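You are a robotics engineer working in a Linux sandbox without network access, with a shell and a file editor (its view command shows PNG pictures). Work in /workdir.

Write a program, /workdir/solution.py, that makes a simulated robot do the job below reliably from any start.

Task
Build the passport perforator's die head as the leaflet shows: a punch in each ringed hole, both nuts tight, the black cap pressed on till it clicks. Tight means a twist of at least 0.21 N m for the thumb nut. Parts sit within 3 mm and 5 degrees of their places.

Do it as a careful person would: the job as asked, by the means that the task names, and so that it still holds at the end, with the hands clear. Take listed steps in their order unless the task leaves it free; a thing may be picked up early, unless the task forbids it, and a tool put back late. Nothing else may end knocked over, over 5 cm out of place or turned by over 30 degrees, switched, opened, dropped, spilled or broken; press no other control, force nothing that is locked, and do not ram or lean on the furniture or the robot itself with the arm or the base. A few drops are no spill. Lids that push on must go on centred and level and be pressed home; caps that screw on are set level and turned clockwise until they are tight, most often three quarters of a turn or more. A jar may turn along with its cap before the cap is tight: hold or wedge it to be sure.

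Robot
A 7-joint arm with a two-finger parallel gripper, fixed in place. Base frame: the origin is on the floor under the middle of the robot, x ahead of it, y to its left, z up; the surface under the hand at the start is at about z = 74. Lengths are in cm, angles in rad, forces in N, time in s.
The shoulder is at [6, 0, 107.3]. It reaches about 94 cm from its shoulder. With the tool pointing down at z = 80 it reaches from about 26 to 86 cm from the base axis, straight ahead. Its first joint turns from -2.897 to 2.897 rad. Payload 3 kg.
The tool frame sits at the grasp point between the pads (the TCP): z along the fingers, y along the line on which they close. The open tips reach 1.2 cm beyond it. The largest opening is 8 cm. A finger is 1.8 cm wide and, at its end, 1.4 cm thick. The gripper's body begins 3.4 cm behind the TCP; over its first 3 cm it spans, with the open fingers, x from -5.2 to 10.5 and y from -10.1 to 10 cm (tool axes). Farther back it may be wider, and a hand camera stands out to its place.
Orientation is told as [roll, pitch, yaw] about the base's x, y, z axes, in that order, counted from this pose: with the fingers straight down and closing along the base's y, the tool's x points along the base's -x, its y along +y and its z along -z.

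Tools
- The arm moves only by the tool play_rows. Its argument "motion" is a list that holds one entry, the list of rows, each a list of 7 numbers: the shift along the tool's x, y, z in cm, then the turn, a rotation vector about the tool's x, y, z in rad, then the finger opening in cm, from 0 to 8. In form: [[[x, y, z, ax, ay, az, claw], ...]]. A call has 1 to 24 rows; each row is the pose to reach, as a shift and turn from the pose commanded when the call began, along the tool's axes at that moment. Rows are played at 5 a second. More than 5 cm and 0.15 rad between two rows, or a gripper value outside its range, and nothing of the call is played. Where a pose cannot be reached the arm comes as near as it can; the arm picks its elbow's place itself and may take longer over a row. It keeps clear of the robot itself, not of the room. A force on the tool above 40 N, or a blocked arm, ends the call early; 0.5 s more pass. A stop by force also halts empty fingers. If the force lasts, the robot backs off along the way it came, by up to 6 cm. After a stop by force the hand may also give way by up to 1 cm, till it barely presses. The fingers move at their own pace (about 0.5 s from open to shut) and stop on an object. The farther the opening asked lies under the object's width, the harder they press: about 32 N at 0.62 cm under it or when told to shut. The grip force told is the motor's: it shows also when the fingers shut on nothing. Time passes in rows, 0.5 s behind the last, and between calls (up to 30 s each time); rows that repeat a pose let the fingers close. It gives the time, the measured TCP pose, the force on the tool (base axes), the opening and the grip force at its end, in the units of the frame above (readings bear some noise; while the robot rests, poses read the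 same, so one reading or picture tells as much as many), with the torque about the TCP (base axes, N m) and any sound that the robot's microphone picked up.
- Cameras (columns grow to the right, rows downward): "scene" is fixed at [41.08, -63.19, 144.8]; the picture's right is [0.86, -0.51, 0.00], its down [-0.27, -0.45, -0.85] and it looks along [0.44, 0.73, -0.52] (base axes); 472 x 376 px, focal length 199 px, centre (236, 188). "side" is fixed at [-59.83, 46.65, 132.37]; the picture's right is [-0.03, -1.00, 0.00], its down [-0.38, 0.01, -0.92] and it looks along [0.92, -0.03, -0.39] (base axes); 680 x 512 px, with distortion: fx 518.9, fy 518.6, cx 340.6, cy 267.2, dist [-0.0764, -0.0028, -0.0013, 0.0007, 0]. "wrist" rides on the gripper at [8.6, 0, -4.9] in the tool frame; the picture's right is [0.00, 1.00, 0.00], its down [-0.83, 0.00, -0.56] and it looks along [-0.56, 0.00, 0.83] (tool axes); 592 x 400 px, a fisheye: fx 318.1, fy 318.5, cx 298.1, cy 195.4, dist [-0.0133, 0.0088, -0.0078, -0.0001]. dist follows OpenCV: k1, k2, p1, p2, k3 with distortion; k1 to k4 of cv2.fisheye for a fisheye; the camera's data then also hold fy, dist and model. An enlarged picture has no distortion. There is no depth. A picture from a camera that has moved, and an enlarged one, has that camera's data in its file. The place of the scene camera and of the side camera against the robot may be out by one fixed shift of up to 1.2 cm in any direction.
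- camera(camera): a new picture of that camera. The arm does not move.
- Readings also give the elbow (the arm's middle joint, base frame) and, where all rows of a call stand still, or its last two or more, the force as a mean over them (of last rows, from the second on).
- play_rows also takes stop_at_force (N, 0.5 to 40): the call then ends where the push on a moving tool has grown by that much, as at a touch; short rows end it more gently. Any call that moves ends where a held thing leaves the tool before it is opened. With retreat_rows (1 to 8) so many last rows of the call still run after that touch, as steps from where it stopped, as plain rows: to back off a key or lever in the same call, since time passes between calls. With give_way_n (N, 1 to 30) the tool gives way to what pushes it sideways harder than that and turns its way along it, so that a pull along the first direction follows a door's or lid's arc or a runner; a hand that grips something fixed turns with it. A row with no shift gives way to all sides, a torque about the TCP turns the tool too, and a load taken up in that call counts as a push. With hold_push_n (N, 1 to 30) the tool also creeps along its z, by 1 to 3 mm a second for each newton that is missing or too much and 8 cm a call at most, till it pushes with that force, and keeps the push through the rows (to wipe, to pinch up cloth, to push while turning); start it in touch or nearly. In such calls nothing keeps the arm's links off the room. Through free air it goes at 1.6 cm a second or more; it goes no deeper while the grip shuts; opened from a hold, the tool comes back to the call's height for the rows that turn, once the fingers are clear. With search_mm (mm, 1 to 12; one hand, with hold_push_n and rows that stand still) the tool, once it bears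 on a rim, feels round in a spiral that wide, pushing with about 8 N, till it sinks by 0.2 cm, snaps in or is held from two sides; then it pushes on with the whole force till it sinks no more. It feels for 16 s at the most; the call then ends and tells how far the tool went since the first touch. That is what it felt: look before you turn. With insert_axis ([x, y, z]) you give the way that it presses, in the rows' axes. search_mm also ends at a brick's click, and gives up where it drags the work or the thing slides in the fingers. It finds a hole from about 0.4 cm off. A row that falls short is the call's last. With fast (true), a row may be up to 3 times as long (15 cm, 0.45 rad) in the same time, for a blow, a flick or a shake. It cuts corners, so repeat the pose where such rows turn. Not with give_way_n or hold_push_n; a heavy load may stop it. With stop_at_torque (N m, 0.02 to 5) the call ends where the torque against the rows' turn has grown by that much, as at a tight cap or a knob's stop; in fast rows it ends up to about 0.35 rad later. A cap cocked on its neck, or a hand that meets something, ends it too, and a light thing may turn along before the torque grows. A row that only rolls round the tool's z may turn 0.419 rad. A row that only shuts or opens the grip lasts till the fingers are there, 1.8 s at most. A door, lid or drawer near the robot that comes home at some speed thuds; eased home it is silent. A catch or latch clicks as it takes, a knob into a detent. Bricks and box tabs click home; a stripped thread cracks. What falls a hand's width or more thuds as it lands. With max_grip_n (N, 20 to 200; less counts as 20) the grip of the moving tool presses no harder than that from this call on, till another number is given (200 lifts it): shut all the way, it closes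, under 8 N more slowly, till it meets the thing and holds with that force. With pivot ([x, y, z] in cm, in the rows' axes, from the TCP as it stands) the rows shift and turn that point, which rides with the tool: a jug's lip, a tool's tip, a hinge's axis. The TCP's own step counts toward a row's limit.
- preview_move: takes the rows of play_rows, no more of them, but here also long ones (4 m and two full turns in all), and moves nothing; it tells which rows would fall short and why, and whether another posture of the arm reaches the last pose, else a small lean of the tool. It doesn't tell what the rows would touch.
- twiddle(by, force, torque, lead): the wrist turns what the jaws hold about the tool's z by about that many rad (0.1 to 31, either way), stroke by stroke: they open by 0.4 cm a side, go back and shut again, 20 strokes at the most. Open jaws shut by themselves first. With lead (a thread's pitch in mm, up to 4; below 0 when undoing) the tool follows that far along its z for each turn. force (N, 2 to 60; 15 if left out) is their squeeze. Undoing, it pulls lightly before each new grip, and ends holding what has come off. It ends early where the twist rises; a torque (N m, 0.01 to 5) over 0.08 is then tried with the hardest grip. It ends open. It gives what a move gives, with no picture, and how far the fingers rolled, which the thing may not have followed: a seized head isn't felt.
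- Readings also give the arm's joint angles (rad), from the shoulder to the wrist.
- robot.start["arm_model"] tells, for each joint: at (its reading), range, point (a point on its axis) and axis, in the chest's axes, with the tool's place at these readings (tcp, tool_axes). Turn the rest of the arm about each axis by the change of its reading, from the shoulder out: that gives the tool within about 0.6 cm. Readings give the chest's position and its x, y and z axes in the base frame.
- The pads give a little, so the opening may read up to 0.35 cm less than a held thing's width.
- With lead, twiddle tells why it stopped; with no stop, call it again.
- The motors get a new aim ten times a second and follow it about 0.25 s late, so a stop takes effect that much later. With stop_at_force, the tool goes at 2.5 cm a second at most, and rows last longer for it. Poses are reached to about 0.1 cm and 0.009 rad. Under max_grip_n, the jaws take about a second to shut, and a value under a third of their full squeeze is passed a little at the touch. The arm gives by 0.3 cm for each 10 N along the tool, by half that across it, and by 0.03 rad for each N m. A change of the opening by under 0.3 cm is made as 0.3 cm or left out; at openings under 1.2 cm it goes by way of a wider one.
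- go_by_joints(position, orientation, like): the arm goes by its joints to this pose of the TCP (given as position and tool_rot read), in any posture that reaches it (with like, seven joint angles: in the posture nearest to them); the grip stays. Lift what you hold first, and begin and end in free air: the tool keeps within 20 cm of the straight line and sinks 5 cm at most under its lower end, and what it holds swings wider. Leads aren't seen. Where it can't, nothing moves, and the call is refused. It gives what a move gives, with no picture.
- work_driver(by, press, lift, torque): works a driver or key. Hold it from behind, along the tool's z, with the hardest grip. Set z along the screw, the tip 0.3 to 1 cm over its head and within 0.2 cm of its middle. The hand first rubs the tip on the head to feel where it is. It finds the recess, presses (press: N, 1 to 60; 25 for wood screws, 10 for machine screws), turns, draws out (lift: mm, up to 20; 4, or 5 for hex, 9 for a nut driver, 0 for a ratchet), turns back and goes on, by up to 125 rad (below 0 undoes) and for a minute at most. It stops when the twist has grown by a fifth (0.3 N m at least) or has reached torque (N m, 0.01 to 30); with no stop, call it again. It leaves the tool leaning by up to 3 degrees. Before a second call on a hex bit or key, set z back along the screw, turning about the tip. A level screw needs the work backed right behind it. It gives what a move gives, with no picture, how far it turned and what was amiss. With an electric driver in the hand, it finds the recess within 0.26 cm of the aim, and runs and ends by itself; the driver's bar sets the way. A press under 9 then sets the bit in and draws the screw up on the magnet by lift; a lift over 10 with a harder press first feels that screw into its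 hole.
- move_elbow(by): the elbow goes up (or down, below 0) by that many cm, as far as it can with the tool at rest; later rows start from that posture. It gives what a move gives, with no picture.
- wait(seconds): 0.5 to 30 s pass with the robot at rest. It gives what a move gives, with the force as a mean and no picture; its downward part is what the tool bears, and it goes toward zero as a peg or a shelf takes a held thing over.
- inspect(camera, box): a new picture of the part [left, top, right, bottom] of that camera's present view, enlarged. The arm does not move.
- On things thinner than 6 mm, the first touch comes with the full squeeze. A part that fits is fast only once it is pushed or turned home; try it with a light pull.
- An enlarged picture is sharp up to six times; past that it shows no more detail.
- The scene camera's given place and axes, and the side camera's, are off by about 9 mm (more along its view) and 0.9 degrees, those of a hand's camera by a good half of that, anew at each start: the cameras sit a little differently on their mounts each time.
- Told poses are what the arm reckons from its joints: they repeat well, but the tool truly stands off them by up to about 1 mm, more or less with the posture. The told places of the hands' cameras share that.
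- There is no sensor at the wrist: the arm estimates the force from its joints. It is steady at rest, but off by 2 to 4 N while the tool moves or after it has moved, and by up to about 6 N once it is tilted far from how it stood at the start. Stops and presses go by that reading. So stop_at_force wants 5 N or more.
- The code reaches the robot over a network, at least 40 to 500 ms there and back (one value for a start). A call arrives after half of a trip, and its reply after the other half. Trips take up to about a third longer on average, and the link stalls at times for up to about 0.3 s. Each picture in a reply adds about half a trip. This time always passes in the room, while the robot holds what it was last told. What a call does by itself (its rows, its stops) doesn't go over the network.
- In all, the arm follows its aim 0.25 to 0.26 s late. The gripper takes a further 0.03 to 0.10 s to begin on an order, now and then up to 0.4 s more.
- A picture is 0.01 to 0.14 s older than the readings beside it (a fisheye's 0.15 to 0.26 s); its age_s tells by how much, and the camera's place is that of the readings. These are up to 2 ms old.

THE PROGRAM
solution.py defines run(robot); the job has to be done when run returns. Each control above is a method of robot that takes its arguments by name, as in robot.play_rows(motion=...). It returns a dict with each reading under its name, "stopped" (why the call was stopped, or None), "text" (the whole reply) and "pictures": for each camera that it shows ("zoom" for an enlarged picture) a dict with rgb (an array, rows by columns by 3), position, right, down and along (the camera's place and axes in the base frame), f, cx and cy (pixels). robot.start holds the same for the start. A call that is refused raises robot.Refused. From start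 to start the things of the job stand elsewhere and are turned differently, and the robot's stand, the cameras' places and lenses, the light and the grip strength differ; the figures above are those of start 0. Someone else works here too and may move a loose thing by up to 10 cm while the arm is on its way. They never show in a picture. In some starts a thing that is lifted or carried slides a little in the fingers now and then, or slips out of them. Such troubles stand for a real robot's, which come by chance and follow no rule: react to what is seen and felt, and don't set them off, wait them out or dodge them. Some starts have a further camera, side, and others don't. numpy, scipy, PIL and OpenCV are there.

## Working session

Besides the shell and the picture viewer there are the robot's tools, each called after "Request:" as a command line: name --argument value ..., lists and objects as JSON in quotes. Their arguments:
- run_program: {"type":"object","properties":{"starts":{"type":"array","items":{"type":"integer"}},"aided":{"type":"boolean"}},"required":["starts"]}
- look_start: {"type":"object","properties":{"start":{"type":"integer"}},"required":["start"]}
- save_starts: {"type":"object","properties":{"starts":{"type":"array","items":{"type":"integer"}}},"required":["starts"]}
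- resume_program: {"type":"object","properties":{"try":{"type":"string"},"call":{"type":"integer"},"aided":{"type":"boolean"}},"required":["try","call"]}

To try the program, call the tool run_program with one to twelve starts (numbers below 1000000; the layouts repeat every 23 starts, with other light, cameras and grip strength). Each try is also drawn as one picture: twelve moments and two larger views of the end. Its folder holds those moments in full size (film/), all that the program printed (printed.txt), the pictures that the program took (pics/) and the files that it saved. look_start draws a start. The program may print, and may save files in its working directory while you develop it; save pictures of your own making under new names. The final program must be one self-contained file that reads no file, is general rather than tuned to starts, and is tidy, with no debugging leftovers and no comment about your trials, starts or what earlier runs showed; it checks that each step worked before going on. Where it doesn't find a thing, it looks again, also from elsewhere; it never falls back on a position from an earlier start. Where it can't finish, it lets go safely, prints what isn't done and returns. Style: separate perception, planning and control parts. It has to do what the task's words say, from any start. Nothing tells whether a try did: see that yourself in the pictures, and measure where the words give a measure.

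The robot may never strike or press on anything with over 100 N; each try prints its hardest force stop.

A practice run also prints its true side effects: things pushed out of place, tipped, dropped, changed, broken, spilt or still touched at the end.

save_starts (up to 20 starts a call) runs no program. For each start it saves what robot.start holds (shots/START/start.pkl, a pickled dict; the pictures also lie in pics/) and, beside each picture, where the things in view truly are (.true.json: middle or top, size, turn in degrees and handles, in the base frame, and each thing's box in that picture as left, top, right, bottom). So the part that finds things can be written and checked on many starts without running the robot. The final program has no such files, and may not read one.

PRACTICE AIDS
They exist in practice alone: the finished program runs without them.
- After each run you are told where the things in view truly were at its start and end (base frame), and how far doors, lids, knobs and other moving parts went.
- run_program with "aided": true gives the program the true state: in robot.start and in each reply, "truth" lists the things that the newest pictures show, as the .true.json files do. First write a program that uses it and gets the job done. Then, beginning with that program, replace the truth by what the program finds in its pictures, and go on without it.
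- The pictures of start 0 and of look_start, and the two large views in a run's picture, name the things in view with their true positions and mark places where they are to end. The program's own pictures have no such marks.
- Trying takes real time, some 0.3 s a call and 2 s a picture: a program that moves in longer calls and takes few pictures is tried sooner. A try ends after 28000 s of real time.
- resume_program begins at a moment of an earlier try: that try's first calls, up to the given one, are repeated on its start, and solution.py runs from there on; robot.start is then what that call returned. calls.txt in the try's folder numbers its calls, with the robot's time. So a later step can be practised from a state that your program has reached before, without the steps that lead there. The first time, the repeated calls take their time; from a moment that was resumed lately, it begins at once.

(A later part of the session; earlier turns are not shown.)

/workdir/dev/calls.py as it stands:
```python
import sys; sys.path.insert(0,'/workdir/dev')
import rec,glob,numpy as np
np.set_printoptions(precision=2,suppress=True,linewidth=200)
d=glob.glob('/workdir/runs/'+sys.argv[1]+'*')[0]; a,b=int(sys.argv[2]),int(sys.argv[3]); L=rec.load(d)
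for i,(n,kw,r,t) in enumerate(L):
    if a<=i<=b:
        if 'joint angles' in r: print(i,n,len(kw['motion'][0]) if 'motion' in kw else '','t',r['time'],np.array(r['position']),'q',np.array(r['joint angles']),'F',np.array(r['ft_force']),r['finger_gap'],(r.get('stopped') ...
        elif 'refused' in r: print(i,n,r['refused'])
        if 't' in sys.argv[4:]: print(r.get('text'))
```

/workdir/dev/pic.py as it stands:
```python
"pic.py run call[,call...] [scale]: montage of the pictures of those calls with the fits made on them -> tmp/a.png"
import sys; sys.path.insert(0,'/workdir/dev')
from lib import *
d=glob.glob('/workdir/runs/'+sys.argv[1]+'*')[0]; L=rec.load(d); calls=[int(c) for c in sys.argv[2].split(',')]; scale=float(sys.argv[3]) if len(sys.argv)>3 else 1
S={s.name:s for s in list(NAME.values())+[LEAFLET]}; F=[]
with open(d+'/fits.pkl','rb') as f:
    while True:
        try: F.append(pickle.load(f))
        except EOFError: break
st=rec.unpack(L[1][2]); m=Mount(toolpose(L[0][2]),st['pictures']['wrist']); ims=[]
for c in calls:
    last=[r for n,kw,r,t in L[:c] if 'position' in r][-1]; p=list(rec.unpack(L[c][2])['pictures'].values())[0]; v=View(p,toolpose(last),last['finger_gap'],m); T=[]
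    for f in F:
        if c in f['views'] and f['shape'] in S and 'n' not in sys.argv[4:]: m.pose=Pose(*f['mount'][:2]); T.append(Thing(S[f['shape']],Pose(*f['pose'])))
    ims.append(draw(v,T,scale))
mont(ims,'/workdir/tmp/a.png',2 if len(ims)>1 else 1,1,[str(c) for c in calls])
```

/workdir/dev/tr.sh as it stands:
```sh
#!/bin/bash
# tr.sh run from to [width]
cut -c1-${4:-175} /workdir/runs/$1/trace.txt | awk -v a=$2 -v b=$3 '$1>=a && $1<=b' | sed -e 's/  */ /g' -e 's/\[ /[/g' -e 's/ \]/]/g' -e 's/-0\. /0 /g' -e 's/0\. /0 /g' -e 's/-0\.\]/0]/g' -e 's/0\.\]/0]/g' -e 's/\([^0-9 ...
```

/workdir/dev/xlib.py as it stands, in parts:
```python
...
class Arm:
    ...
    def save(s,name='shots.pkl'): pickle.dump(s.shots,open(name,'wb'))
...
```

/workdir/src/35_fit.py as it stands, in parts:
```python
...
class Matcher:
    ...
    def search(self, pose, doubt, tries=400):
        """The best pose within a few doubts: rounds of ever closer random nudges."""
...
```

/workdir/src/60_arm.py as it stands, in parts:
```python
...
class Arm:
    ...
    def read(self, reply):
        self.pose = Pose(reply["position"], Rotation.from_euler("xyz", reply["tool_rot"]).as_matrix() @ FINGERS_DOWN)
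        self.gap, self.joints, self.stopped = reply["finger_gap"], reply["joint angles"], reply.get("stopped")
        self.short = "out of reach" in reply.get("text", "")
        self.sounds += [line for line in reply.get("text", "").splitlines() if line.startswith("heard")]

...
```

```bash
cd /workdir && dev/tr.sh 039_start1 175 258 150 | grep -E "insert|feel|wiggle|confirm|fit punch|EMPTY|lined|= drop" | cut -c1-140 | tail -42; grep -c . runs/039_start1/printed.txt; cat runs/039_start1/printed.txt | cut -c1-200 | tail -12
```

```text
 177 382.1 feel e [0 -.03 0] 
 182 389.6 = drop .90 [24.48 46.35 77.19]/[0 0 .56] grip [-.16 .06 3.71]/[-.52 -.03 0]
 182 389.6 > insert punch[0 -1.8 -1.8] drop .90 [24.48 46.35 77.19]/[0 0 .56]
 185 394.4 lined [.03 .03 .28] [-.01 -.05 0]
 186 396.1 feel e [.01 -.02 1.77] stopped in row 5: the force on the tool changed by
 186 396.1 > wiggle .18
 188 403.6 feel e [0 0 -.04] 
 190 406.0 > confirm punch[0 -1.8 -1.8] punch@[24.53 46.35 78.05]
 191 406.0 fit punch .53 d [0 .02 .03] [0 0 0] err [-.06 .04 .08]
 193 411.7 fit punch .78 d [-.08 -.01 0] [0 0 0] err [0 .05 0]
 195 417.7 feel e [-.01 0 -.07] 
 200 425.1 = drop .90 [24.58 42.68 77.18]/[0 0 1.27] grip [-.08 .06 3.68]/[-.52 0 -.02]
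 200 425.1 > insert punch[0 1.8 -1.8] drop .90 [24.58 42.68 77.18]/[0 0 1.27]
 203 429.9 lined [0 .01 .22] [.02 0 -.06]
 204 433.1 feel e [.02 -.02 .02] 
 206 435.5 > confirm punch[0 1.8 -1.8] punch@[24.59 42.68 78.09]
 207 435.5 fit punch .48 d [.01 0 .01] [0 0 0] err [-.03 .03 .05]
 209 442.4 fit punch .56 d [-.02 .01 0] [0 0 0] err [.02 .07 0]
 211 450.5 feel e [.06 .06 0] 
 217 460.6 = drop .45 [22.56 44.37 77.19]/[0 0 2.83] grip [.08 -.02 4.1]/[.26 0 0]
 217 460.6 > insert punch[2.1 0 -1.8] drop .45 [22.56 44.37 77.19]/[0 0 2.83]
 220 465.4 lined [0 .03 .2] [-.04 -.01 0]
 221 469.0 feel e [0 .05 -.01] 
 223 471.4 > confirm punch[2.1 0 -1.8] punch@[22.56 44.42 77.63]
 224 471.4 fit punch .48 d [.01 .01 -.06] [-.01 0 0] err [.05 .04 0]
 226 476.0 fit punch .71 d [.01 .01 0] [0 0 0] err [.04 .04 0]
 228 481.8 feel e [-.01 -.05 -.04] 
 233 488.1 = drop .90 [20.34 46.15 77.16]/[0 0 .39] grip [-.07 .03 3.68]/[2.62 0 .01]
 233 488.1 > insert punch[4.2 -1.8 -1.8] drop .90 [20.34 46.15 77.16]/[0 0 .39]
 237 494.1 lined [.01 -.01 .12] [-.01 .04 .01]
 238 497.2 feel e [-.01 -.02 0] 
 240 499.7 > confirm punch[4.2 -1.8 -1.8] punch@[20.31 46.11 78.06]
 241 499.7 fit punch .47 d [0 -.02 -.01] [0 0 0] err [.06 .09 .06]
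 243 506.0 fit punch .71 d [.01 .01 0] [0 0 0] err [.09 .05 0]
 245 513.4 feel e [-.03 .03 -.03] 
 250 519.2 = drop .75 [20.49 42.54 77.19]/[0 0 .91] grip [-.01 .02 3.67]/[2.36 0 .01]
 250 519.2 > insert punch[4.2 1.8 -1.8] drop .75 [20.49 42.54 77.19]/[0 0 .91]
 254 525.2 lined [.03 .02 .09] [0 -.01 -.01]
 255 528.3 feel e [-.01 .04 .05] 
 257 530.8 > confirm punch[4.2 1.8 -1.8] punch@[20.49 42.59 77.99]
 258 530.8 fit punch .45 d [-.01 -.01 -.01] [0 0 0] err [-.02 -.09 .05]
 258 530.8 EMPTY SEAT
2
Stopped: there is no free spot for the backing plate. Not done: seat a backing plate (1x), seat a thumb nut (2x), run down a thumb nut (2x), tighten a thumb nut (2x), seat a cap (1x), press the cap ho
calls 350 sim 735 real 1251 cpu 177 drops 0 MB 215
```

```bash
cd /workdir && cat > tmp/w2.py <<'E'
import sys,glob,re,os
for d in sorted(glob.glob('/workdir/runs/'+sys.argv[1]+'*')):
    if not os.path.exists(d+'/trace.txt'): continue
    L=[re.sub(' +',' ',l) for l in open(d+'/trace.txt').read().splitlines()]; out={}
    for i,l in enumerate(L):
        if '> insert' in l:
            name=re.search(r'insert ([a-z ]+)',l)[1][:4]; w=0; res=''
            for x in L[i+1:i+30]:
                if '> wiggle' in x: w+=1
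                if 'MISHAP' in x: res='X'; break
                if '> release' in x: break
            out.setdefault(name,[]).append(str(w)+res)
    print(os.path.basename(d)[:3]+'_'+d.split('start')[1],' '.join('%s:%s'%(k,''.join(v)) for k,v in out.items()))
E
python tmp/w2.py 03[569]
```

```text
035_11 die :0 spri:10 punc:000000003X01 back:0
035_12 die :0 spri:10 punc:00000001
035_13 die :0 spri:00 punc:000000000 back:1
035_14 die :0 spri:00 punc:000000000 back:0
035_20 die :0 spri:01 punc:000000000 back:0
035_32 die :0 spri:01 punc:00000000 back:0
035_34 die :1 spri:30 punc:00000000 back:0
035_36 die :0 spri:00 punc:00000000
035_43 die :0 spri:00 punc:100000000 back:0
035_9 
036_50 die :0 spri:00 punc:000000000 back:1 thum:11 cap:0
036_51 die :0 spri:00 punc:100000000 back:1 thum:00 cap:0
036_52 die :1 spri:01 punc:000000001 back:1 thum:00 cap:0
036_53 die :0 spri:01 punc:200110101 back:1 thum:00 cap:0
036_54 die :0 spri:10 punc:000000000 back:1 thum:00 cap:0
036_55 die :3X0 spri:00 punc:000000000 back:1 thum:00 cap:0
036_56 die :0 spri:00 punc:000000000 back:1 thum:00 cap:0
036_57 die :1 spri:00 punc:000100100 back:1 thum:00 cap:0
036_58 die :2 spri:11 punc:22000000
036_59 die :1 spri:10 punc:100000100 back:1 thum:00 cap:0
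039_1 die :0 spri:00 punc:0003X1100001
039_12 die :0 spri:00 punc:30000000
039_17 die :0 spri:10 punc:00100000
039_18 die :0 spri:00 punc:200000000
039_20 die :0 spri:00 punc:0130000000
039_3 die :0X
039_36 die :0 spri:10 punc:000000000
039_5 die :1 spri:00 punc:100000000 back:1 thum:10 cap:0
039_6 die :0 spri:01 punc:10000000
039_8 die :0 spri:01 punc:010003X2020 back:2 thum:00 cap:0
```

```bash
cd /workdir && dev/tr.sh 039_start6 170 420 170 | grep -v "chk\|went\|swung\|  *load\|fit stack\|stack die\|stack punch\|lined\|fingers\|release\|> fill\|> recover\|> look_round" | head -90
```

```text
 170 340.8 fit punch .53 d [.01 0 -.04] [0 0 0] err [-.12 .01 -.09]
 170 340.8 > pick punch@[55.73 43.79 74.] .
 172 344.2 fit punch .78 d [0 -.06 0] [0 0 0] err [-.17 -.08 0]
 172 344.2 > take punch@[55.73 43.72 74.] w1.3 [55.73 43.72 77.7]/[1.31 0 0]
 174 349.5 feel e [.03 .04 .07] 
 176 351.8 > sight punch[0 -1.8 -1.8]
 187 372.2 fit punch .60 d [.01 .04 0] [0 0 0] err [-.11 -.01 0]
 187 372.2 revised: gone | new punch@[43.67 53.97 74.3]T1.45 err [-.15 -.11 .03] | missing []
 187 372.2 > pick punch@[43.67 53.97 74.3]T1.45 .
 187 372.2 > pick punch@[55.01 27.29 74.] .
 189 385.9 fit punch .74 d [.01 .06 0] [0 0 0] err [-.08 .05 0]
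 189 385.9 > take punch@[55.02 27.35 74.] w1.3 [55.02 27.35 77.7]/[-2.88 0 0]
 191 391.2 feel e [0 .03 0] 
 193 393.5 > sight punch[0 -1.8 -1.8]
 196 396.6 = drop .75 [40.54 50.02 77.11]/[0 0 .42] grip [.02 .08 3.75]/[-2.88 -.02 .01]
 196 396.6 > insert punch[0 -1.8 -1.8] drop .75 [40.54 50.02 77.11]/[0 0 .42]
 200 403.7 feel e [.04 0 -.03] 
 202 405.6 > confirm punch[0 -1.8 -1.8] punch@[40.57 50.02 77.84]
 203 405.6 fit punch .53 d [-.02 0 -.02] [0 0 0] err [-.11 -.05 -.02]
 203 405.6 > pick punch@[43.67 53.97 74.3]T1.45 .
 203 405.6 > pick punch@[47.09 35.59 74.] .
 205 409.3 fit punch .75 d [.04 .02 0] [0 0 0] err [-.07 .01 0]
 205 409.3 > take punch@[47.13 35.61 74.] w1.3 [47.13 35.61 77.7]/[-2.88 0 0]
 207 414.6 feel e [.04 .01 0] 
 209 416.9 > sight punch[0 1.8 -1.8]
 212 420.4 = drop .90 [36.94 49.74 77.09]/[0 0 -.45] grip [-.16 -.06 3.76]/[-2.88 .01 -.02]
 212 420.4 > insert punch[0 1.8 -1.8] drop .90 [36.94 49.74 77.09]/[0 0 -.45]
 218 429.1 feel e [0 0 -.01] 
 220 431.3 > confirm punch[0 1.8 -1.8] punch@[36.93 49.71 77.98]
 221 431.3 fit punch .43 d [-.01 -.03 .03] [.01 0 0] err [-.02 .02 .02]
 221 431.3 > pick punch@[43.67 53.97 74.3]T1.45 .
 221 431.3 > pick punch@[58.24 6.99 74.] .
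 223 436.6 fit punch .77 d [.06 0 0] [0 0 0] err [-.1 -.01 0]
 223 436.6 > take punch@[58.3 6.99 74.] w1.3 [58.3 6.99 77.7]/[2.09 0 0]
 225 442.1 feel e [.04 -.07 .05] 
 227 444.5 > sight punch[2.1 0 -1.8]
 230 449.3 = drop .75 [38.62 51.95 77.1]/[0 0 -.45] grip [-.01 .03 3.8]/[2.1 -.01 .02]
 230 449.3 > insert punch[2.1 0 -1.8] drop .75 [38.62 51.95 77.1]/[0 0 -.45]
 236 458.1 feel e [-.04 -.01 .02] 
 238 460.2 > confirm punch[2.1 0 -1.8] punch@[38.63 51.94 77.87]
 239 460.2 fit punch .50 d [.03 .02 .13] [-.01 .01 0] err [-.1 -.09 .13]
 239 460.2 > pick punch@[43.67 53.97 74.3]T1.45 .
 239 460.2 > pick punch@[54.65 15.3 74.] .
 241 465.1 fit punch .76 d [-.04 -.02 0] [0 0 0] err [-.18 -.02 0]
 241 465.1 > take punch@[54.62 15.28 74.] w1.3 [54.62 15.28 77.7]/[1.05 0 0]
 243 470.4 feel e [.02 .03 .02] 
 245 472.8 > sight punch[4.2 -1.8 -1.8]
 248 477.1 = drop .90 [40.24 54.32 77.09]/[0 0 .6] grip [.04 .05 3.73]/[1.05 .01 .01]
 248 477.1 > insert punch[4.2 -1.8 -1.8] drop .90 [40.24 54.32 77.09]/[0 0 .6]
 252 484.2 feel e [.03 .06 -.04] 
 254 486.2 > confirm punch[4.2 -1.8 -1.8] punch@[40.26 54.37 77.95]
 255 486.2 fit punch .58 d [.01 .01 -.04] [0 0 0] err [-.18 .11 -.08]
 255 486.2 EMPTY SEAT
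 255 486.2 MISHAP a part has left its seat
 264 504.7 fit plate rest .80 d [-.06 -.05 0] [0 0 0] err 
 264 504.7 fit punch .31 d [0 .02 0] [0 0 -.01] err [-.17 -.1 .03]
 264 504.7 revised: gone | new punch@[38.52 51.97 77.02] err [-.14 -.09 -.08] | missing []
 264 504.7 > pick punch@[43.67 53.98 74.3]T1.45 .
 264 504.7 > pick punch@[43.67 53.98 74.3]T1.45 .
 268 528.9 fit punch .00 d [0 0 0] [0 0 0] err [-.17 -.1 .03]
 268 528.9 MISHAP things have moved round the punch
 277 544.6 fit plate rest .79 d [.04 -.01 0] [0 0 0] err 
 277 544.6 fit punch .28 d [.03 -.02 0] [0 0 0] err [-.14 -.11 .03]
 277 544.6 revised: gone | new | missing []
 277 544.6 > pick punch@[43.7 53.97 74.3]T1.45 .
 277 544.6 > pick punch@[43.7 53.97 74.3]T1.45 .
 281 560.0 fit punch .00 d [0 0 0] [0 0 0] err [-.14 -.11 .03]
 281 560.0 MISHAP things have moved round the punch
 290 575.7 fit plate rest .78 d [-.03 .03 0] [0 0 0] err 
 290 575.7 fit punch .29 d [.03 .01 0] [0 0 -.01] err [-.13 -.11 .03]
 290 575.7 revised: gone | new | missing []
 290 575.7 > pick punch@[43.73 53.97 74.3]T1.45 .
 290 575.7 > pick punch@[43.73 53.97 74.3]T1.45 .
 294 591.4 fit punch .00 d [0 0 0] [0 0 0] err [-.13 -.11 .03]
 294 591.4 MISHAP things have moved round the punch
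 305 610.2 fit plate rest .76 d [.01 .04 0] [0 0 0] err 
 305 610.2 fit punch .27 d [-.05 .02 0] [0 0 .01] err [-.17 -.08 .03]
 305 610.2 revised: gone punch@[43.73 53.97 74.3]T1.45 | new punch@[43.66 54. 74.3]T1.45 err [-.18 -.08 .03] | missing []
 305 610.2 > pick punch@[43.66 54. 74.3]T1.45 .
 305 610.2 > pick punch@[43.66 54. 74.3]T1.45 .
 312 639.0 fit punch .00 d [0 0 0] [0 0 0] err [-.18 -.08 .03]
 312 639.0 MISHAP things have moved round the punch
 322 656.2 fit plate rest .78 d [-.01 -.01 0] [0 0 0] err 
 322 656.2 fit punch .28 d [.05 .01 0] [0 0 -.02] err [-.17 -.07 .03]
 322 656.2 revised: gone | new | missing []
 322 656.2 > pick punch@[43.71 54.01 74.3]T1.45 .
 322 656.2 > pick punch@[43.71 54.01 74.3]T1.45 .
 329 675.6 fit punch .00 d [0 0 0] [0 0 0] err [-.17 -.07 .03]
 329 675.6 MISHAP things have moved round the punch
 339 692.6 fit plate rest .77 d [0 -.01 0] [0 0 0] err 
```

```bash
cd /workdir && export OMP_NUM_THREADS=1 OPENBLAS_NUM_THREADS=1; dev/tr.sh 039_start6 256 269 170 | grep "went"; python dev/calls.py 039_start6 256 268 | cut -c1-60; python dev/pic.py 039_start6 258,260,262,264,267,268 1
```

```text
 257 492.8 went [36.7 50.9 93.71]/[-.41 .24 0] e [-.02 .06 .02] q [-.23 1.99 .4 1.12]
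 259 496.7 went [36.48 46.57 93.34]/[.99 .15 0] e [-.03 -.01 -.04] q [-.15 2.05 .05 -.03]
 261 500.6 went [41.2 48.09 93.6]/[2.49 .19 0] e [-.02 .01 .04] q [-.05 2.02 -.24 -1.35]
 263 504.7 went [37.67 48.75 93.75]/[-2.29 .45 0] e [-.03 -.05 -.01] q [.16 2.37 -.49 -2.58]
 266 528.9 went [44.09 52.13 81.41]/[.05 .2 0] e [.02 .03 -.02] q [-.28 1.69 .43 .58]
256 play_rows 1 t 487.6 [40.29 54.31 86.2 ] q [ 1.03  0.55 -
257 play_rows 23 t 492.8 [36.7  50.9  93.71] q [ 1.19  0.33 
259 play_rows 16 t 496.7 [36.48 46.57 93.34] q [ 1.14  0.28 
261 play_rows 16 t 500.6 [41.2  48.09 93.6 ] q [ 1.03  0.31 
263 play_rows 17 t 504.7 [37.67 48.75 93.75] q [ 0.78  0.19 
265 play_rows 24 t 525.5 [42.6  51.35 93.78] q [ 1.13  0.55 
266 play_rows 14 t 528.9 [44.09 52.13 81.41] q [ 1.15  0.73 
```

View /workdir/tmp/a.png

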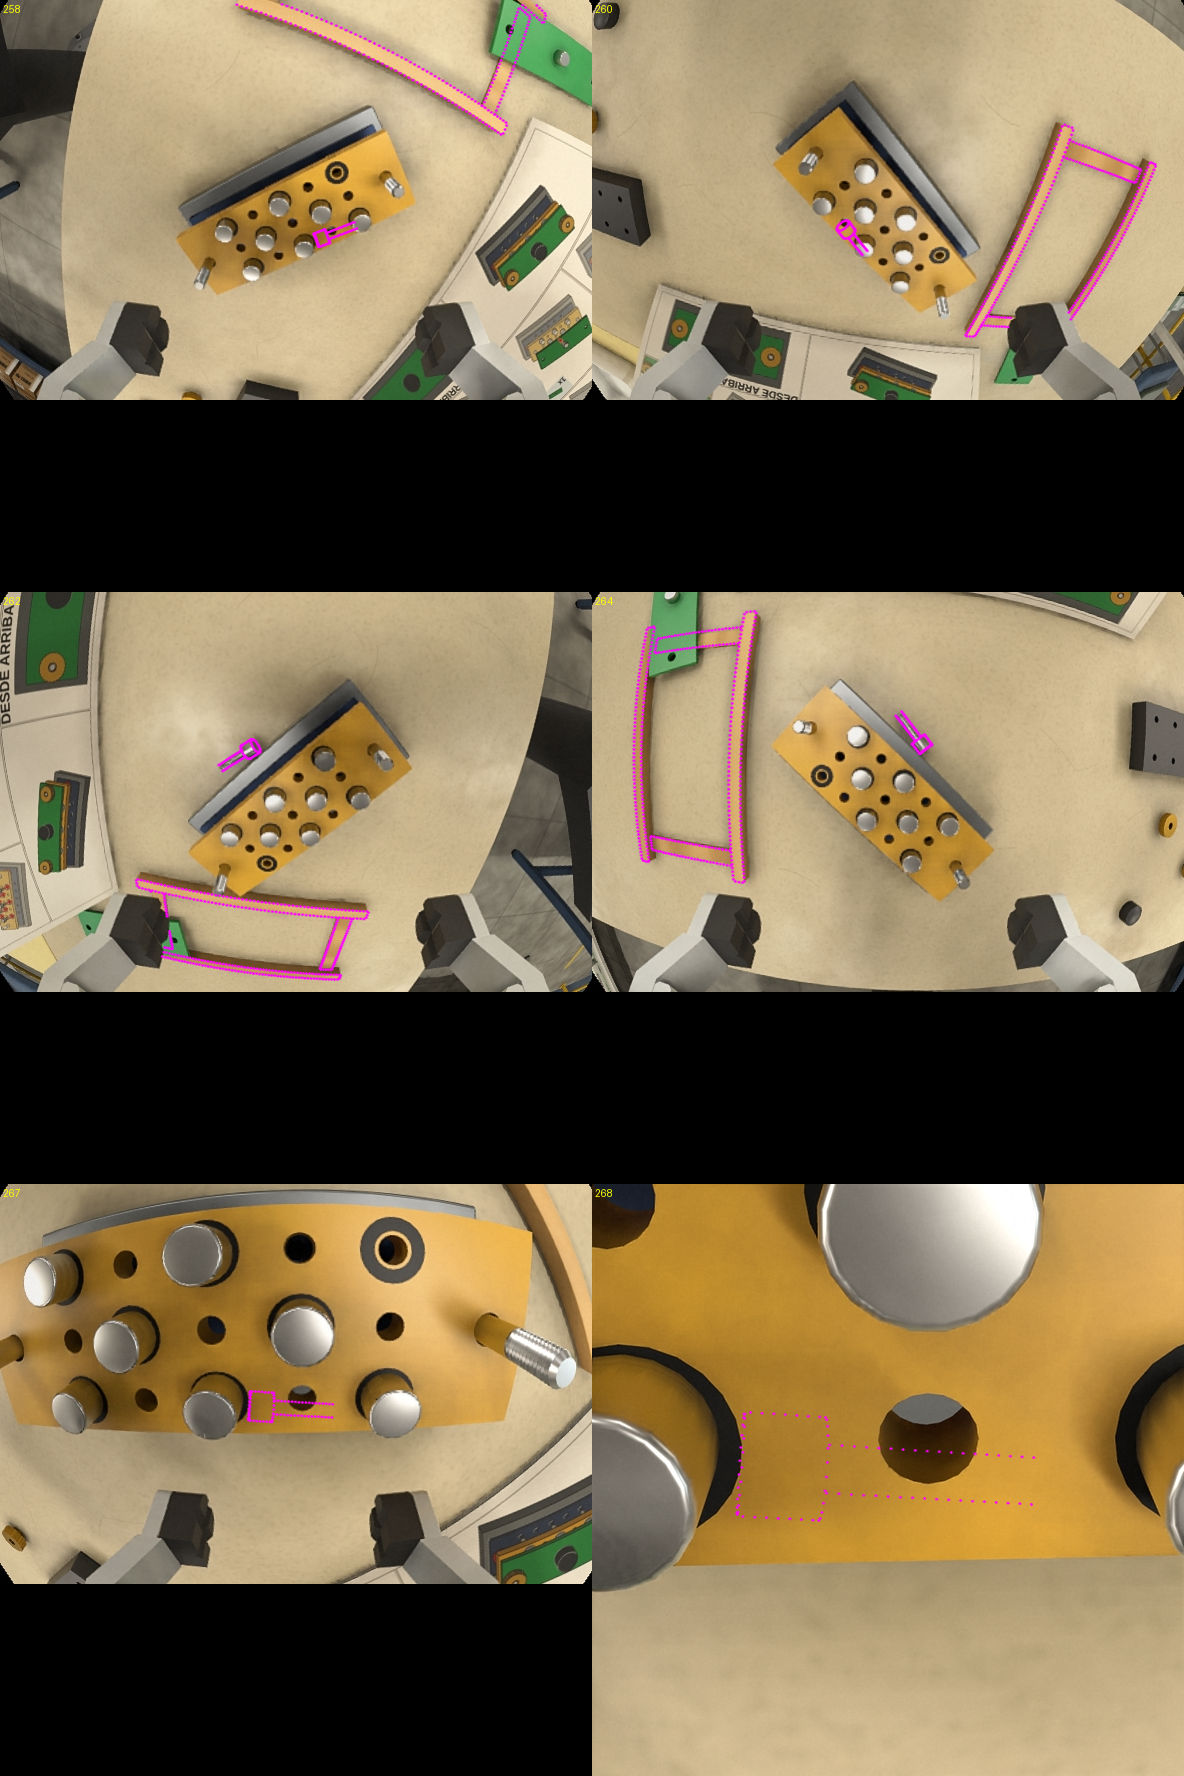

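```bash
cd /workdir && dev/tr.sh 039_start12 150 620 150 | grep -v "chk\|went\|swung\|  *load\|fit stack\|stack die\|stack punch\|lined\|release\|> fill\|> recover\|> look_round\|confirm\|insert\|= drop\|> sight\|fit p.*rest\|fit punch block" | awk '{k=$0; sub(/^ *[0-9]+ [0-9.]+ /,"",k); if(k!=p) print; p=k}' | grep -v "take punch@.* 74\.\] w\|pick punch@.* 74\.\] \.\|feel e \[-*[0.][0-9]* -*[0.][0-9]* -*[0.][0-9]*\] $\|fingers 2.3" | head -75
```

```text
 151 336.6 fingers .0 1.2
 156 351.5 DROP corridor [16.37 -4.3 4.]
 165 371.0 fit thumb nut .77 d [-.03 .03 0] [0 0 0] err [-.01 -.02 .05]
 165 371.0 fit punch .63 d [-.01 -.02 0] [0 0 0] err [.01 .02 0]
 165 371.0 revised: gone | new punch@[48.81 40.41 74.3]T1.45 err [.01 .08 .03] | missing []
 165 371.0 > pick punch@[48.81 40.41 74.3]T1.45 .
 168 387.6 fit punch .62 d [-.01 .13 0] [0 0 0] err [0 .14 0]
 171 397.2 fingers .0 1.13
 182 415.9 fit punch .53 d [.01 .01 -.01] [0 0 0] err [-.06 .08 -.07]
 182 415.9 > pick punch@[48.81 40.41 74.3]T1.45 .
 184 420.4 fit punch .78 d [-.04 -.03 0] [0 0 0] err [-.03 0 0]
 187 428.5 fingers .0 1.2
 200 447.8 fit punch .51 d [-.01 .01 -.01] [0 0 0] err [-.06 -.02 -.06]
 202 451.9 fit punch .78 d [.01 -.03 0] [0 0 0] err [-.01 -.06 0]
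 205 459.1 fingers .0 1.16
 210 472.8 DROP corridor [4.83 -4.39 8.]
 221 495.9 fit punch .20 d [-.12 .03 0] [0 0 .02] err [-.14 .14 .03]
 221 495.9 revised: gone punch@[48.81 40.41 74.3]T1.45 | new punch@[44.89 51.51 74.3]T1.45 err [.03 .15 .03] punch@[48.69 40.47 74.3]T1.45 e
 221 495.9 > pick punch@[44.89 51.51 74.3]T1.45 .
 221 495.9 > pick punch@[48.69 40.47 74.3]T1.45 .
 224 518.5 fit punch .72 d [-.08 -.02 0] [0 0 0] err [-.12 .03 0]
 227 528.5 fingers .0 1.17
 238 545.9 fit punch .47 d [.01 -.03 .01] [.01 0 0] err [-.05 .14 -.12]
 238 545.9 > pick punch@[44.89 51.51 74.3]T1.45 .
 238 545.9 > pick punch@[48.69 40.47 74.3]T1.45 .
 240 558.6 fit punch .66 d [-.17 .04 0] [0 0 0] err [-.08 .1 0]
 243 574.1 fingers .0 1.14
 256 595.0 fit punch .58 d [-.01 0 -.07] [0 0 0] err [-.07 .12 -.11]
 256 595.0 > pick punch@[44.89 51.51 74.3]T1.45 .
 256 595.0 > pick punch@[48.69 40.47 74.3]T1.45 .
 256 595.0 > pick punch@[44.89 51.51 74.3]T1.45 .
 259 605.3 fit punch .00 d [0 0 0] [0 0 0] err [.03 .15 .03]
 259 605.3 MISHAP things have moved round the punch
 268 626.0 fit punch .21 d [-.04 -.05 0] [0 0 -.01] err [-.01 .13 .03]
 268 626.0 fit punch .21 d [-.03 .04 0] [0 0 .14] err [-.36 .37 .03]
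 268 626.0 revised: gone punch@[44.89 51.51 74.3]T1.45 punch@[48.69 40.47 74.3]T1.45 | new punch@[44.85 51.54 74.3]T1.45 err [-.01 .17 .03
 268 626.0 truth [([50.2, 41.6, 74.5], 82)]
 268 626.0 > follow_hint
 281 660.6 fit punch .21 d [.02 -.11 0] [0 0 -.01] err [.02 .08 .03]
 281 660.6 revised: gone punch@[44.85 51.54 74.3]T1.45 | new punch@[48.66 40.6 74.3]T1.45 err [-.07 .18 .03] | missing ['punch']
 281 660.6 truth [([43.0, 51.7, 74.5], 82)]
 290 695.3 fit punch .23 d [0 -.04 0] [0 0 .02] err [-.09 .18 .03]
 290 695.3 revised: gone punch@[48.66 40.6 74.3]T1.45 | new | missing ['punch']
 290 695.3 truth [([43.0, 51.7, 74.5], 82), ([50.2, 41.6, 74.5], 82)]
 290 695.3 > follow_hint
 305 729.5 revised: gone | new punch@[48.57 40.68 74.3]T1.45 err [-.12 .21 .03] | missing ['punch']
 305 729.5 truth [([43.0, 51.7, 74.5], 82)]
 305 729.5 > search_table
 343 800.4 fit cap .79 d [.04 -.01 0] [0 0 0] err 
 343 800.4 fit backing plate .60 d [-.03 -.04 .14] [.01 -.01 0] err [.02 -.1 -.13]
 343 800.4 fit thumb nut .77 d [.02 -.01 0] [0 0 0] err [.01 -.02 .05]
 343 800.4 fit thumb nut .73 d [.01 -.06 0] [0 0 0] err [-.01 -.08 .05]
 343 800.4 fit punch .25 d [.06 -.1 0] [0 0 -.01] err [-.05 .1 .03]
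 343 800.4 revised: gone punch@[48.57 40.68 74.3]T1.45 | new punch@[48.79 40.34 74.3]T1.45 err [0 0 .03] punch@[44.91 51.37 74.3]T1.4
 343 800.4 > pick punch@[44.91 51.37 74.3]T1.45 .
 343 800.4 > pick punch@[48.79 40.34 74.3]T1.45 .
 343 800.4 > pick punch@[44.91 51.37 74.3]T1.45 .
 350 847.2 fit punch .00 d [0 0 0] [0 0 0] err [.07 .09 .03]
 350 847.2 MISHAP things have moved round the punch
 359 867.9 fit punch .19 d [.01 .02 0] [0 0 .01] err [-.01 .03 .03]
 359 867.9 fit punch .19 d [-.09 -.01 0] [0 0 -.01] err [-.02 .08 .03]
 359 867.9 revised: gone punch@[48.79 40.34 74.3]T1.45 punch@[44.91 51.37 74.3]T1.45 | new punch@[44.81 51.38 74.3]T1.45 err [-.03 .1 .03
 359 867.9 truth [([50.2, 41.6, 74.5], 82)]
 359 867.9 > follow_hint
 371 898.6 fit punch .21 d [.02 .06 0] [0 0 -.13] err [.06 .38 .03]
 371 898.6 revised: gone punch@[44.81 51.38 74.3]T1.45 | new punch@[48.63 40.58 74.3]T1.45 err [-.1 .15 .03] | missing ['punch']
 371 898.6 truth [([43.0, 51.7, 74.5], 82)]
 380 932.0 fit punch .23 d [.01 -.03 0] [0 0 .01] err [-.09 .14 .03]
 380 932.0 revised: gone punch@[48.63 40.58 74.3]T1.45 | new punch@[44.92 51.57 74.3]T1.45 err [.06 .17 .03] | missing ['punch']
 380 932.0 truth [([50.2, 41.6, 74.5], 82)]
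 380 932.0 > follow_hint
 393 962.9 fit punch .27 d [-.07 .05 0] [0 0 -.04] err [0 .3 .03]
 393 962.9 revised: gone punch@[44.92 51.57 74.3]T1.45 | new | missing ['punch']
 393 962.9 truth [([43.0, 51.7, 74.5], 82), ([50.2, 41.6, 74.5], 82)]
 393 962.9 > search_table
```

```bash
cd /workdir && dev/tr.sh 039_start3 36 70 200 | grep -v "went\|swung" | head -40
```

```text
 36 38.3 scene 20 missing [] die shoe@[39.67 35.73 74.] punch block@[67.2 31.83 74.] spring@[60.77 13.17 74.] spring@[44.47 56.92 74.] cap@[80.22 16.85 74.] leaflet@[56.52 56.86 74.]T
 36 38.3 > fill die plate[0 0 1.8]
 36 38.3 > pick die plate@[20.1 58.49 75.32]T.30 .
 39 76.4 chk plate rest .66 d [.12 -.01 0] [0 0 0] err [-2.39 -3.22 0]
 39 76.4 fit die plate .92 d [.05 -.03 -.01] [-.01 0 0] err [.09 -.01 -.01]
 39 76.4 > take die plate@[20.15 58.45 75.3]T.29 w5.6 [19.44 58.41 76.65]/[2.6 .06 -.29]
 41 96.1 feel e [-.03 .04 .06] 
 42 97.2 fingers .0 5.59
 43 98.6 > sight die plate[0 0 1.8]
 45 103.0 load die plate .84 d [-.01 -.01 -.02] [0 0 0] err [-.05 -.02 -.04]
 45 103.0 load die plate .84 d [-.01 -.01 -.02] [0 0 0] err [-.05 -.02 -.04]
 45 103.0 load die plate .84 d [-.01 -.01 -.02] [0 0 0] err [-.05 -.02 -.04]
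 45 103.0 fit stack .66 d [.02 -.06 -.07] [0 0 0] err [-.01 -.03 -.07]
 45 103.0 stack die shoe [39.69 35.67 73.93] 1.125 err [-.01 -.03 -.07]
 45 103.0 stack die shoe [39.69 35.67 73.93] 1.125 err [-.01 -.03 -.07]
 45 103.0 = drop .60 [39.69 35.67 75.73]/[0 0 1.13] grip [.57 0 1.47]/[0 0 0]
 45 103.0 > insert die plate[0 0 1.8] drop .60 [39.69 35.67 75.73]/[0 0 1.13]
 46 104.8 MISHAP the die plate slipped out of the fingers
 46 104.8 > recover None
 47 105.8 fingers 1.0 1.01
 48 106.7 > look_round [36.12 38.05 86.]
 56 123.8 fit stack .58 d [-.01 .03 -.02] [0 0 0] err [-.01 .01 -.02]
 56 123.8 stack die shoe [39.68 35.71 73.98] 1.122 err [-.01 .01 -.02]
 56 123.8 fit punch holder .59 d [0 -.01 -.01] [-.01 -.01 0] err [.02 .02 .02]
 56 123.8 fit punch .65 d [-.03 -.02 0] [0 0 0] err [.03 -.05 0]
 56 123.8 revised: gone | new die plate@[33.5 39.1 74.7]T.17 err [.04 -.03 -.01] | missing []
 56 123.8 > fill die plate[0 0 1.8]
 56 123.8 > pick die plate@[33.5 39.1 74.7]T.17 .
 56 123.8 > pick die plate@[33.5 39.1 74.7]T.17 .
 56 123.8 > drag_free die plate@[33.5 39.1 74.7]T.17
 56 123.8 MISHAP the die plate can't be grasped
 56 123.8 > recover [33.54 39.07 74.99]
 57 138.2 > look_round [33.54 39.07 74.99]
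 65 152.5 fit stack .58 d [.02 -.01 -.05] [0 0 0] err [0 0 -.05]
 65 152.5 stack die shoe [39.7 35.69 73.95] 1.123 err [0 0 -.05]
 65 152.5 fit punch holder .70 d [-.02 -.01 -.01] [0 0 0] err [0 .01 0]
 65 152.5 fit die plate .75 d [-.01 -.01 -.01] [0 0 0] err [.03 -.04 -.02]
 65 152.5 revised: gone | new | missing []
 65 152.5 > fill die plate[0 0 1.8]
 65 152.5 > pick die plate@[33.49 39.09 74.68]T.17 .
```

```bash
cd /workdir && export OMP_NUM_THREADS=1 OPENBLAS_NUM_THREADS=1; python dev/pic.py 039_start3 50,52,54,56 1 n; python - <<'E'
from PIL import Image
im=Image.open('/workdir/tmp/a.png'); w,h=im.size
out=Image.new('RGB',(w,800)); out.paste(im.crop((0,0,w,400)),(0,0)); out.paste(im.crop((0,h//2,w,h//2+400)),(0,400)); out.save('/workdir/tmp/a.png')
E
python tmp/p7.py 039_start3:56; grep -n "def mont" -A12 dev/*.py | head -20
```

```text
(no output)
```

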